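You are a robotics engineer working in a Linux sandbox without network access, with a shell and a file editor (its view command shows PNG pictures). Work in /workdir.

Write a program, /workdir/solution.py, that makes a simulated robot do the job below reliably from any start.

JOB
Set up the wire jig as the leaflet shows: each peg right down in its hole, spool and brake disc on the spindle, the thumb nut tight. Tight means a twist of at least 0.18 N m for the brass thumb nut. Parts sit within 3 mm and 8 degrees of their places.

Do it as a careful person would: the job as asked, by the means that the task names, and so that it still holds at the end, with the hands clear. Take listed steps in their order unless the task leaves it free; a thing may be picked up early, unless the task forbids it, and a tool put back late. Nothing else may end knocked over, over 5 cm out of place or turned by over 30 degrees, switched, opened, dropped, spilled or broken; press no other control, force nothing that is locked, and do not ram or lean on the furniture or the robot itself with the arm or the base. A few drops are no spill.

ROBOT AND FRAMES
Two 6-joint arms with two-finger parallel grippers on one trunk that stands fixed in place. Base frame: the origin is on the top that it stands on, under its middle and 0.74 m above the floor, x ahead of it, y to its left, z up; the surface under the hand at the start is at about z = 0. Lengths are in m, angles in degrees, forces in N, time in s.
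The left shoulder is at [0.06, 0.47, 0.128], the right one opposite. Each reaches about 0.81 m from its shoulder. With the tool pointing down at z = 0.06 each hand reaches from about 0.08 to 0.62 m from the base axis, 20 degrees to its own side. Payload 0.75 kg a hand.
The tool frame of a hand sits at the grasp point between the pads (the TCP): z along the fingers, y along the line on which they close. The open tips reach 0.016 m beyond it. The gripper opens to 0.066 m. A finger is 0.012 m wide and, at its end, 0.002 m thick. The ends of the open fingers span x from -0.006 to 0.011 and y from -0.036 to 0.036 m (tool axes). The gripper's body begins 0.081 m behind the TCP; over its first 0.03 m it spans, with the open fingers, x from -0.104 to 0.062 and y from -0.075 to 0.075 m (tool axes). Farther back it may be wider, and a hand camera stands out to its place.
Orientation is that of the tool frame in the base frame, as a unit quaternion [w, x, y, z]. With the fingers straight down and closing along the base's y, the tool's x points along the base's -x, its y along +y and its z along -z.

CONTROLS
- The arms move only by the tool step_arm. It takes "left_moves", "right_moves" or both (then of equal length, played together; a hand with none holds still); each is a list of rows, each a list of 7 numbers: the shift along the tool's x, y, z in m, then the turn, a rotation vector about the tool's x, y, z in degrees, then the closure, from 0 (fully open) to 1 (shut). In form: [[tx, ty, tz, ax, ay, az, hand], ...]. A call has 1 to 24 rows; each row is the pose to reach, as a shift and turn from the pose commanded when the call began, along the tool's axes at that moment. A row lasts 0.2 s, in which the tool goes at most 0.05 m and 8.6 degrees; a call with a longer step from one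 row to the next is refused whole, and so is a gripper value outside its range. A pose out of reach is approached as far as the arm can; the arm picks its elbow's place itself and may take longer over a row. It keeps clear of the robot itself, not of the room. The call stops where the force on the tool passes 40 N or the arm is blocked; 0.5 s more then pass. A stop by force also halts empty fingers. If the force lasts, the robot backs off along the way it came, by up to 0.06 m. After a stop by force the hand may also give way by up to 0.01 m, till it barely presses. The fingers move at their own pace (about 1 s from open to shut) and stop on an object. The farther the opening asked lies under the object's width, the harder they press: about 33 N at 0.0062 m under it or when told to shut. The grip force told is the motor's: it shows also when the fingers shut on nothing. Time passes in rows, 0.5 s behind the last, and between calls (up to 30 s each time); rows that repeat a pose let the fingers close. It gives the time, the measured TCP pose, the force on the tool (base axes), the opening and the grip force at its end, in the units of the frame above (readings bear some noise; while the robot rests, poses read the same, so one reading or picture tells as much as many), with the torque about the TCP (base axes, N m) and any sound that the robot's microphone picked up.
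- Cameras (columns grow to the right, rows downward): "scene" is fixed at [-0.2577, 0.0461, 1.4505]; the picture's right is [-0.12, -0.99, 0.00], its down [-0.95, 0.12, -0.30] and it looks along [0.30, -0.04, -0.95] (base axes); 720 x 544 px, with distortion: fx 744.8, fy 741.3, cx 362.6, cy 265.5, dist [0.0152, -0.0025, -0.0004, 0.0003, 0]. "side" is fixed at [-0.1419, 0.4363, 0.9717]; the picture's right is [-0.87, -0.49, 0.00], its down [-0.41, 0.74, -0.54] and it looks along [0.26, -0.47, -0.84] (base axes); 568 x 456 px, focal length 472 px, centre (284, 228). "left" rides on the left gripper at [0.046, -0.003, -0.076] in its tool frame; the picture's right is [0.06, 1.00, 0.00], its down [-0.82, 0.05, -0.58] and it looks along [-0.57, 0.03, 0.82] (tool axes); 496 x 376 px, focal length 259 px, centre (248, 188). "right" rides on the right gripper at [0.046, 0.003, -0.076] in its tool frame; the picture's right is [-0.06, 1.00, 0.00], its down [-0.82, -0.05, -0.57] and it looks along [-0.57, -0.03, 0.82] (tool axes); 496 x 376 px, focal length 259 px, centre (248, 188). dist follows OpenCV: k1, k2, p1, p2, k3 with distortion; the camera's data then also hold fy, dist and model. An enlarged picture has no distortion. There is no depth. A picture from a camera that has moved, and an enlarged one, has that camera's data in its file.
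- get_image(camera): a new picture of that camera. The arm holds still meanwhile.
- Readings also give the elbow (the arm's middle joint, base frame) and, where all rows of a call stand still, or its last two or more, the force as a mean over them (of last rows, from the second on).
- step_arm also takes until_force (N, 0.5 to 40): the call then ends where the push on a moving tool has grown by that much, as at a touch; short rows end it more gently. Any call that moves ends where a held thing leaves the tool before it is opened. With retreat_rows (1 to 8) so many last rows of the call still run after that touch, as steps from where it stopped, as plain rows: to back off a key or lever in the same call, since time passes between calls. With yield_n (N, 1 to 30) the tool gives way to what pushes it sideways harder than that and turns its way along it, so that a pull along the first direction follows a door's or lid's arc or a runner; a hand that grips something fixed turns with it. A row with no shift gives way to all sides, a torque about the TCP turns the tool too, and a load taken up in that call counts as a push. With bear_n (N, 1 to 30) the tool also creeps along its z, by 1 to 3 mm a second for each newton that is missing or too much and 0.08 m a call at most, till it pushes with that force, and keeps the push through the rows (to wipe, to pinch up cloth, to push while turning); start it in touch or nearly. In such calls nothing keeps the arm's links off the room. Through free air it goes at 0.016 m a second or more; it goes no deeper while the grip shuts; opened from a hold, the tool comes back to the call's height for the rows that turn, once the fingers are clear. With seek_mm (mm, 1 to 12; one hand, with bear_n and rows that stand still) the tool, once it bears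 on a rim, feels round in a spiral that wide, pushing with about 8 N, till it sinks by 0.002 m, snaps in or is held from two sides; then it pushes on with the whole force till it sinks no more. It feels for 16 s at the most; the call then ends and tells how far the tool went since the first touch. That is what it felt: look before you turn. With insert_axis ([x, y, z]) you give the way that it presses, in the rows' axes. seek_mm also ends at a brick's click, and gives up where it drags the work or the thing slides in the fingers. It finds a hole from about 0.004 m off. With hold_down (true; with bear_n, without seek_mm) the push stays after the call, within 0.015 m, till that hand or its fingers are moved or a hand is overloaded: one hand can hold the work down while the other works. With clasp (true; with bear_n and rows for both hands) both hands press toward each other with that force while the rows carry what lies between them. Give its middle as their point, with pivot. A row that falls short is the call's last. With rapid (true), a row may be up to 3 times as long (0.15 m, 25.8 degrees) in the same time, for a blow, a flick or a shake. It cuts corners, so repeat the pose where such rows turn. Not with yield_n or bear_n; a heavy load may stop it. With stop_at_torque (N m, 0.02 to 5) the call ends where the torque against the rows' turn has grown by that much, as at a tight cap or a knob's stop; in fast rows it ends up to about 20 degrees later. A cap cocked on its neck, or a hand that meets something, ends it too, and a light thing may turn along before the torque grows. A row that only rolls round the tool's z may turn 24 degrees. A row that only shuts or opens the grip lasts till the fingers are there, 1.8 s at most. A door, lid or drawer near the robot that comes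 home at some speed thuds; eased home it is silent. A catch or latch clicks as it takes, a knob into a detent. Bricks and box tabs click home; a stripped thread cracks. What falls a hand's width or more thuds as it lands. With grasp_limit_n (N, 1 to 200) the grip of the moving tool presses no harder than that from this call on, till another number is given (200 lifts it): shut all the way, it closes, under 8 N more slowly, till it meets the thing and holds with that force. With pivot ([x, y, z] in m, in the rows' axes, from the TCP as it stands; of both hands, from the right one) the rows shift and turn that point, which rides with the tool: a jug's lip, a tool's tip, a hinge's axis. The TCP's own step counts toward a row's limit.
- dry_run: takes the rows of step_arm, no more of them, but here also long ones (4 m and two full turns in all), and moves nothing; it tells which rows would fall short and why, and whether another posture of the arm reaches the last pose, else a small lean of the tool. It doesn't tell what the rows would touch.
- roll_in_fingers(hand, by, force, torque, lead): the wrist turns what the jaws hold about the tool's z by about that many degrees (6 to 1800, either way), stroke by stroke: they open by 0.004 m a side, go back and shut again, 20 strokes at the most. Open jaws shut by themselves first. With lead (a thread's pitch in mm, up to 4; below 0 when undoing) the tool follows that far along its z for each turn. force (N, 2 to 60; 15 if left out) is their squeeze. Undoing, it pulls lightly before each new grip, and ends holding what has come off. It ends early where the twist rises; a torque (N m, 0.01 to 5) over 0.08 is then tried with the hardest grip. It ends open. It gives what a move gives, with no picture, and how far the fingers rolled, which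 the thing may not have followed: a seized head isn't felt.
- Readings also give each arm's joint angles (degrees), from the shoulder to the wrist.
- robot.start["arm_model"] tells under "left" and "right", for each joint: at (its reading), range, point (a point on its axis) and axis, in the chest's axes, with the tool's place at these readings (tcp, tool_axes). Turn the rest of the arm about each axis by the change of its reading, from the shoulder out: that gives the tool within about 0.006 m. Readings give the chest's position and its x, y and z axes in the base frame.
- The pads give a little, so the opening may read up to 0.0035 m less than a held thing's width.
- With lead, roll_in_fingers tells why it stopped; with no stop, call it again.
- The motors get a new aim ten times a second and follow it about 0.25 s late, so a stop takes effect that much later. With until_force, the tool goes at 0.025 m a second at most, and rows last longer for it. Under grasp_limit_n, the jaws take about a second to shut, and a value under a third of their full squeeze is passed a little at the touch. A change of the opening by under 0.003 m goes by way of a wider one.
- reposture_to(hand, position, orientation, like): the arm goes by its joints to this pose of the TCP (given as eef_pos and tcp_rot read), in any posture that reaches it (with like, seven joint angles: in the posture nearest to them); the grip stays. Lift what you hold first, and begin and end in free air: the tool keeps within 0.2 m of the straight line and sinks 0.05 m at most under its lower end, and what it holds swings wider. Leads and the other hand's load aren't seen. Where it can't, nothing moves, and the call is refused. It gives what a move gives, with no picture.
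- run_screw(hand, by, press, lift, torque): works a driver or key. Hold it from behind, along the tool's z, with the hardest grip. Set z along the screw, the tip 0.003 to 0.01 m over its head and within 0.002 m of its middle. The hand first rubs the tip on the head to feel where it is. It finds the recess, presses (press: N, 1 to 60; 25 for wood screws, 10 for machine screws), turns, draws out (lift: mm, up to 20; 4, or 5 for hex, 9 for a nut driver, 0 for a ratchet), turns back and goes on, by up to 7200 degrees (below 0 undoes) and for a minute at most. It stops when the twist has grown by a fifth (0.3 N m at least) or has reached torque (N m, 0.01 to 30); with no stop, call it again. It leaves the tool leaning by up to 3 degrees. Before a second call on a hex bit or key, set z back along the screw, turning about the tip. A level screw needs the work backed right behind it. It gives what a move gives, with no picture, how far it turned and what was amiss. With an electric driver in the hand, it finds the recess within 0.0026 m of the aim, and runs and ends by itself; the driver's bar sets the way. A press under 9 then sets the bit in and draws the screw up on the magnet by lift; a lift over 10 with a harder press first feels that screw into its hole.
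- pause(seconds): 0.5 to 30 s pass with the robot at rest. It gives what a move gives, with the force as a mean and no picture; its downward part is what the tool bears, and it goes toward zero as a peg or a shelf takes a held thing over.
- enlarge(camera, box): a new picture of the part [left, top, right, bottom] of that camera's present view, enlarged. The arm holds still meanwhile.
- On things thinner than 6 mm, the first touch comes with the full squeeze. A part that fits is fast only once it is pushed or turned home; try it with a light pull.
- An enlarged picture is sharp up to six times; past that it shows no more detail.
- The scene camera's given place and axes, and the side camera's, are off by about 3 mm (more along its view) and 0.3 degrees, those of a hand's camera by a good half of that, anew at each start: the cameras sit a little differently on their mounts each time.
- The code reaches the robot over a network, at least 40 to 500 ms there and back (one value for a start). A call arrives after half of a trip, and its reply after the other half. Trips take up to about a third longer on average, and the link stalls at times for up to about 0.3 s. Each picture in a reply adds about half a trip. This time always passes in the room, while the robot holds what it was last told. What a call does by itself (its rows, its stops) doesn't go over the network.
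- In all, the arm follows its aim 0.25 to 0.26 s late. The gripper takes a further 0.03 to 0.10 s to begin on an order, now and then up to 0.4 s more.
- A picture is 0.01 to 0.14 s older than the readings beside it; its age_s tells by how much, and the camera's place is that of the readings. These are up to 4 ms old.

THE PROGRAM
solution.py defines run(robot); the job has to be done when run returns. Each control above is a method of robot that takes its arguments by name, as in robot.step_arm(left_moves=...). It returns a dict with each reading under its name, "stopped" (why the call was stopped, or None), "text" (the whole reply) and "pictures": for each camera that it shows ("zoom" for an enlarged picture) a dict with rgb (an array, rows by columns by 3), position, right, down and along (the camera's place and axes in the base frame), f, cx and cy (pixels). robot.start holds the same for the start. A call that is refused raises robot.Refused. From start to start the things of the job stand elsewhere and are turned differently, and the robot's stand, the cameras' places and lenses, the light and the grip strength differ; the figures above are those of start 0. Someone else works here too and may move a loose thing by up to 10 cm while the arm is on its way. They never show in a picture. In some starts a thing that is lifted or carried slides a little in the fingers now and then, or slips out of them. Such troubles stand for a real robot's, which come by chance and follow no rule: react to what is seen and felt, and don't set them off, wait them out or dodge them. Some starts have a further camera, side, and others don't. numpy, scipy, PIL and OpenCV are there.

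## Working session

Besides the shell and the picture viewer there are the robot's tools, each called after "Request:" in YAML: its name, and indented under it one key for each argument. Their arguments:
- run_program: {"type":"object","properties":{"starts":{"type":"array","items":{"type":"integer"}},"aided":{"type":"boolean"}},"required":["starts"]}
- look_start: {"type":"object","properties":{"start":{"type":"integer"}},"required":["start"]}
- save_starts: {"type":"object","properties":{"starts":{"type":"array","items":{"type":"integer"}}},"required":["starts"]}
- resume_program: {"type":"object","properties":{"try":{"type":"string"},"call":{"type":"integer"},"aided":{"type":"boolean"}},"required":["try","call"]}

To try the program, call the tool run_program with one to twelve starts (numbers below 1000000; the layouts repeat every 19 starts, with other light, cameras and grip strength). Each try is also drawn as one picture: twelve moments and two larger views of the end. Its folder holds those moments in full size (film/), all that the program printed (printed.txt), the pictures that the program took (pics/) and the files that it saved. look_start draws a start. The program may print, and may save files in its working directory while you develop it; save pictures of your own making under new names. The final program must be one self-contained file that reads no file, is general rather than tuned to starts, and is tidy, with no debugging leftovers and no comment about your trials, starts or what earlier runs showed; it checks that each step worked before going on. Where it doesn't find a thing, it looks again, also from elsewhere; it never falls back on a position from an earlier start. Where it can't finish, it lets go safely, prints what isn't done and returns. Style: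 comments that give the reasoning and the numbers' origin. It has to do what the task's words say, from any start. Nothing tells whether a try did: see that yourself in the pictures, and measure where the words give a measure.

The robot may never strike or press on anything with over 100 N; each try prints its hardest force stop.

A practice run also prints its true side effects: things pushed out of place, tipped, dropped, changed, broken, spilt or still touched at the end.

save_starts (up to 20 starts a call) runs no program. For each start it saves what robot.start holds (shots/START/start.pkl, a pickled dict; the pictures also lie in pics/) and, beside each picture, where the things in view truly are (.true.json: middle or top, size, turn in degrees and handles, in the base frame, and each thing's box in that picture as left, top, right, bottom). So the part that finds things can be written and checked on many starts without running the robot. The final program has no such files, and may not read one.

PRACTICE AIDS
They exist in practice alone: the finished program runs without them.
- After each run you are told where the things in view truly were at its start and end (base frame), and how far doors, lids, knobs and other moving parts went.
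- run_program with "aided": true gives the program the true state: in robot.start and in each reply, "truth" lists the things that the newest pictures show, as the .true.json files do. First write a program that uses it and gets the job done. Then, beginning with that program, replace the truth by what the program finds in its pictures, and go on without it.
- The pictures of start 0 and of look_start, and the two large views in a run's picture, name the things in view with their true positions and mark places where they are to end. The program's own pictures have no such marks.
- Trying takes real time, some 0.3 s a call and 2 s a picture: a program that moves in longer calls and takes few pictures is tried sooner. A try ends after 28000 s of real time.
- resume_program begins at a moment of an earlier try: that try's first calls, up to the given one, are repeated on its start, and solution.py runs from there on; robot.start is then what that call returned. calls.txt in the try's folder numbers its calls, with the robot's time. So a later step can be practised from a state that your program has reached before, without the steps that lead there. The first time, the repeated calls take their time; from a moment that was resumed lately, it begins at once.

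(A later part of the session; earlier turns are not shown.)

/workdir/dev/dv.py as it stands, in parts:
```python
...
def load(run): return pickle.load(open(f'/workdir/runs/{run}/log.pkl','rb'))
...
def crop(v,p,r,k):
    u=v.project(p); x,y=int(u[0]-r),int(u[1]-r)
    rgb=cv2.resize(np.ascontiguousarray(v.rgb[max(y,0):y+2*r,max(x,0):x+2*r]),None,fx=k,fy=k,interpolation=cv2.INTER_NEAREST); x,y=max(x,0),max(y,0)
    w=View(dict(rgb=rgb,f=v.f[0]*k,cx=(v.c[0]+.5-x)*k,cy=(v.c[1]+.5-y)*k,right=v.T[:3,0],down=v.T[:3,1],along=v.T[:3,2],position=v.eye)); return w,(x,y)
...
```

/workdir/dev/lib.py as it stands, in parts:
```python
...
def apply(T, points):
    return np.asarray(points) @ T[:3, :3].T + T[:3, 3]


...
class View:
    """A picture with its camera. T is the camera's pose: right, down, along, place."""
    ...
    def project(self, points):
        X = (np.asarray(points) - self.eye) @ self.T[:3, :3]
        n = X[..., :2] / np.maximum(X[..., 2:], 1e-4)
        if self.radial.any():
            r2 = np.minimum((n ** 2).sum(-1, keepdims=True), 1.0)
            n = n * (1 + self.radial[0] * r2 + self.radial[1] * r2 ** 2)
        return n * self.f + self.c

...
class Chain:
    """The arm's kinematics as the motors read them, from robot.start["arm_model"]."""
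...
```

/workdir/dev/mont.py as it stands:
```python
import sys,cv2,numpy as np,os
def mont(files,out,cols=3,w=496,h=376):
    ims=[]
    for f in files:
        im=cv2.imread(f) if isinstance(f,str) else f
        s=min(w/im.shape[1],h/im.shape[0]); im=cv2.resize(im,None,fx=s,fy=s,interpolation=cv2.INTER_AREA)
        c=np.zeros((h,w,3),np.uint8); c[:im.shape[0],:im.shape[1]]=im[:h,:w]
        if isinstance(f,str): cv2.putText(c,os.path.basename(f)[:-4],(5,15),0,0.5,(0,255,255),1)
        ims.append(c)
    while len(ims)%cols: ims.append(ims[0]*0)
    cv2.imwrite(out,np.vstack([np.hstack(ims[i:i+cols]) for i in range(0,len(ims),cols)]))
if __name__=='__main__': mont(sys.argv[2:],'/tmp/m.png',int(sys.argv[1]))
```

View /tmp/m.png

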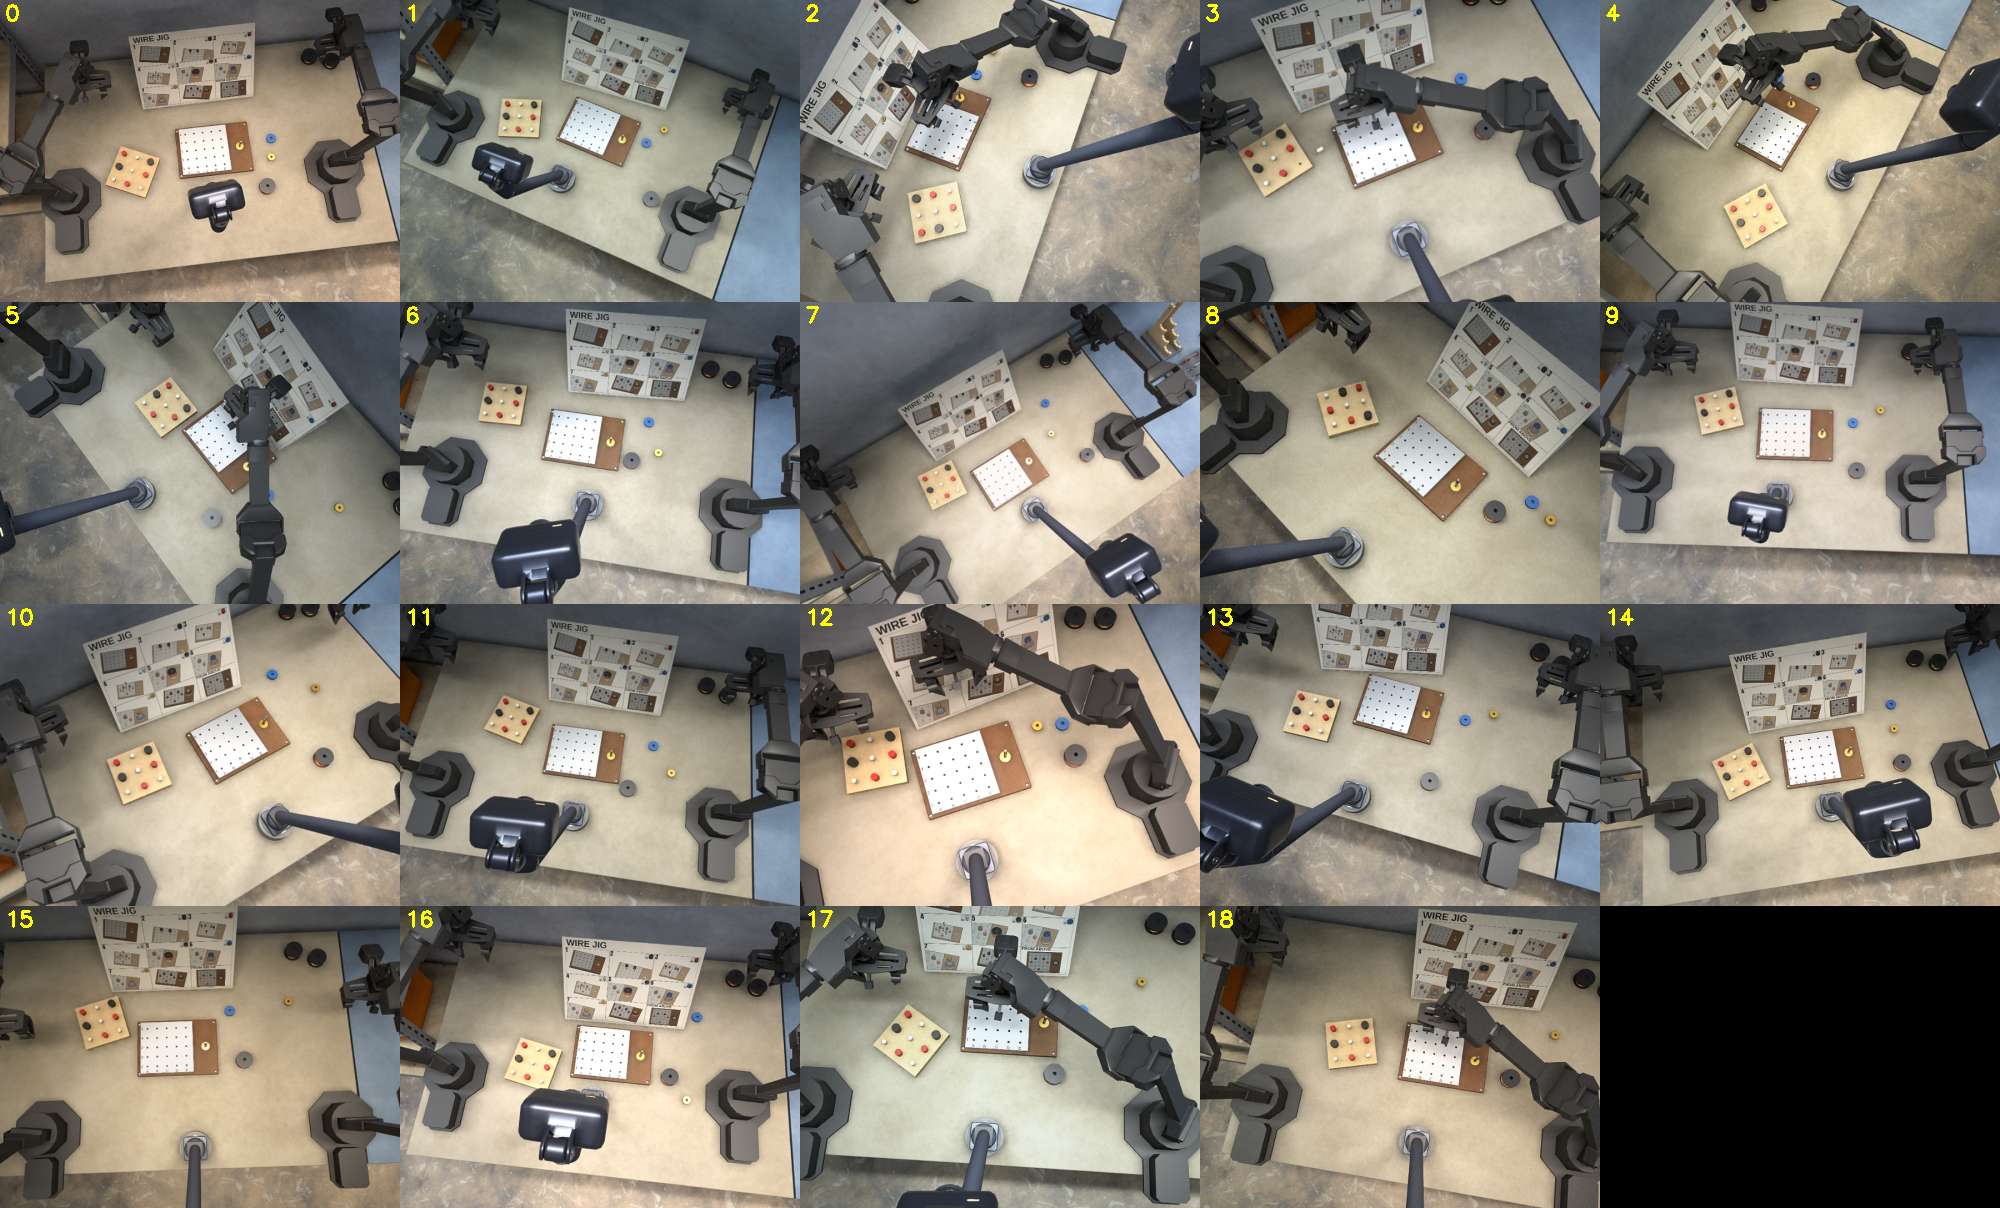

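```bash
cd /workdir; cat dev/e3.py; python3 - <<'E'
import sys; sys.path.insert(0,'/workdir/dev')
from dv import *
ims=[]
for s,side,cam in [(0,'left','scene'),(0,'right','side'),(12,'right','scene'),(12,'right','side'),(3,'right','side'),(17,'right','side'),(2,'right','scene'),(5,'right','side')]:
    st=pickle.load(open(f'/workdir/shots/{s}/start.pkl','rb'))
    v=View(st['pictures'][cam]); ch=Chain(st,side); T=ch.tool
    c=apply(T,[0,0,-.09]); r=int(.16*v.f[0]/np.linalg.norm(c-v.eye)); k=max(2,round(480/2/r))
    w,_=crop(v,c,r,k)
    if w.rgb.size==0: continue
    im=(255*(w.rgb[...,::-1]/255.)**.5).astype(np.uint8).copy()
    for z in (-.081,-.111):
        p=w.project(apply(T,[[-.104,-.075,z],[.062,-.075,z],[.062,.075,z],[-.104,.075,z]])).astype(np.int32)
        cv2.polylines(im,[p],True,(0,255,0) if z>-.1 else (0,200,255),1)
    u=w.project(apply(T,[.046,0,-.076])); cv2.circle(im,tuple(int(x) for x in u),3,(0,0,255),-1)
    ims.append(im)
mont(ims,'/tmp/m.png',4,480,480)
print({k:np.round(v,3).tolist() for k,v in st['arm_model']['right'].items()})
E
```

```text
def run(robot):
    L=Arm(robot,'left'); R=Arm(robot,'right')
    L.go(pose(down(0),[0.24,0.47,0.24]),step=.045,turn=8); R.go(pose(down(0),[0.24,-0.47,0.24]),step=.045,turn=8)
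    p=L.shot('scene',cam='scene'); L.shot('side',cam='side')
    A=np.array([p['right'],p['down'],p['along']])
    g=np.array([[x,y,0] for x in np.arange(-0.06,0.601,0.02) for y in np.arange(-0.54,0.461,0.02)])
    X=(g-p['position'])@A.T; uv=X[:,:2]/X[:,2:]*p['f']+[p['cx'],p['cy']]
    H,W=p['rgb'].shape[:2]
    uv=uv[(uv[:,0]>=0)&(uv[:,0]<W)&(uv[:,1]>=0)&(uv[:,1]<H)]
    k=np.median(X[:,2])/p['f']/0.0008
    w,h=W/k,H/k; lo,hi=uv.min(0),uv.max(0)
    nx,ny=int(np.ceil((hi[0]-lo[0])/w)),int(np.ceil((hi[1]-lo[1])/h))
    for x in np.linspace(lo[0],hi[0]-w,nx):
        for y in np.linspace(lo[1],hi[1]-h,ny):
            if ((uv[:,0]>x)&(uv[:,0]<x+w)&(uv[:,1]>y)&(uv[:,1]<y+h)).sum()>10:
                L.shot('tile',box=[float(x),float(y),float(x+w),float(y+h)],cam='scene')
    print(k,nx,ny,len(LOG))
    save()Traceback (most recent call last):
  File "<stdin>", line 17, in <module>
    return _wrapfunc(a, 'round', decimals=decimals, out=out)
    return _wrapit(obj, method, *args, **kwds)
    result = getattr(arr, method)(*args, **kwds)
numpy._core._exceptions._UFuncOutputCastingError: Cannot cast ufunc 'multiply' output from dtype('float64') to dtype('bool') with casting rule 'same_kind'
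```

View /tmp/m.png

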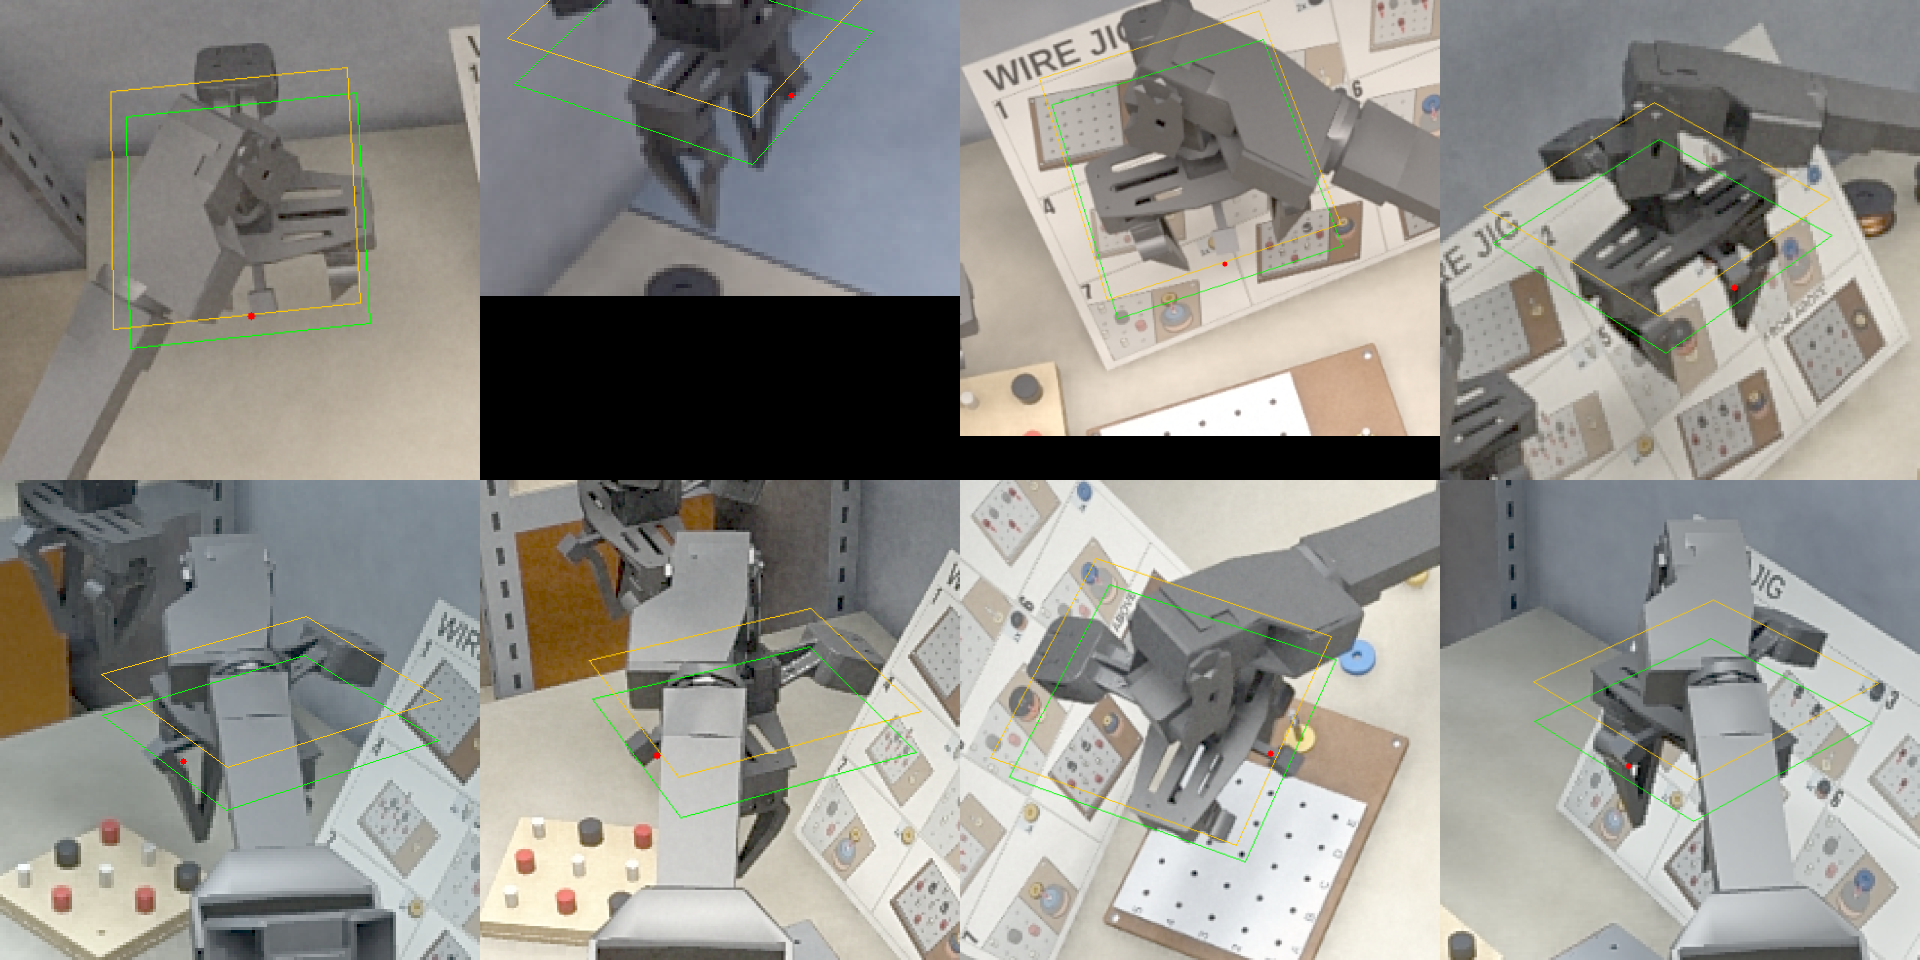

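```bash
cd /workdir/dev; python3 - <<'E'
import pickle,numpy as np
st=pickle.load(open('/workdir/shots/0/start.pkl','rb'))
for k,v in st['arm_model']['right'].items(): print(k,v)
print(list(st.keys()))
E
grep -h "stopped\|Stopped" /workdir/runs/*/calls.txt | head -5; head -c 600 /workdir/runs/009_start0/calls.txt
```

```text
at [0.05, -3.71, 0.0, 99.27, -0.02, 85.51, 0.3]
range [[-175.0, 175.0], [-104.0, 70.0], [0.0, 0.0], [2.0, 178.0], [-175.0, 175.0], [-105.0, 126.0], [-175.0, 175.0]]
point [[0.06, -0.47, -0.048], [0.06, -0.47, 0.0], [0.06, -0.47, 0.0], [0.1, -0.47, 0.3033], [0.2991, -0.4698, 0.2839], [0.3986, -0.4697, 0.2742], [0.3966, -0.4698, 0.1695]]
axis [[0.0, 0.0, 1.0], [-0.0009, 1.0, 0.0], [0.0, 0.0, 0.0], [-0.0009, 1.0, 0.0], [0.9953, 0.0009, -0.0968], [-0.0009, 1.0, -0.0004], [-0.0186, -0.0005, -0.9998]]
slides [False, False, False, False, False, False, False]
tcp [0.3949, -0.4698, 0.0745]
tool_axes [[-0.9998, 0.0051, 0.0178], [0.0051, 1.0, -0.0005], [-0.0178, -0.0005, -0.9998]]
['stopped', 'text', 'time', 'left_eef_pos', 'left_tcp_rot', 'left_contact_force', 'left_ft_torque', 'left_grip_width', 'left_finger_force', 'left_joint angles', 'left_elbow', 'right_eef_pos', 'right_tcp_rot', 'right_contact_force', 'right_ft_torque', 'right_grip_width', 'right_finger_force', 'right_joint angles', 'right_elbow', 'chest position', 'chest axes', 'pictures', 'arm_model']
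1 0.2 s enlarge
2 3.6 s step_arm
3 6.2 s step_arm
4 7.4 s pause
5 7.6 s get_image
6 10.2 s step_arm
7 11.3 s pause
8 11.5 s get_image
9 16.1 s step_arm
10 17.3 s pause
11 17.5 s get_image
12 20.3 s step_arm
13 21.5 s pause
14 21.7 s get_image
15 24.5 s step_arm
16 25.7 s pause
17 25.8 s get_image
18 28.6 s step_arm
19 29.8 s pause
20 30.0 s get_image
21 30.3 s enlarge
22 34.7 s step_arm
23 35.9 s pause
24 36.0 s get_image
25 36.4 s enlarge
26 42.0 s step_arm
27 44.9 s step_arm
28 46.1 s pause
29 46.2 s get_image
30 46.5 s enlarge
31 47.9 s step_arm
32 52.0 s step_arm
33 53.2 s pause
34 53.3 s 
```

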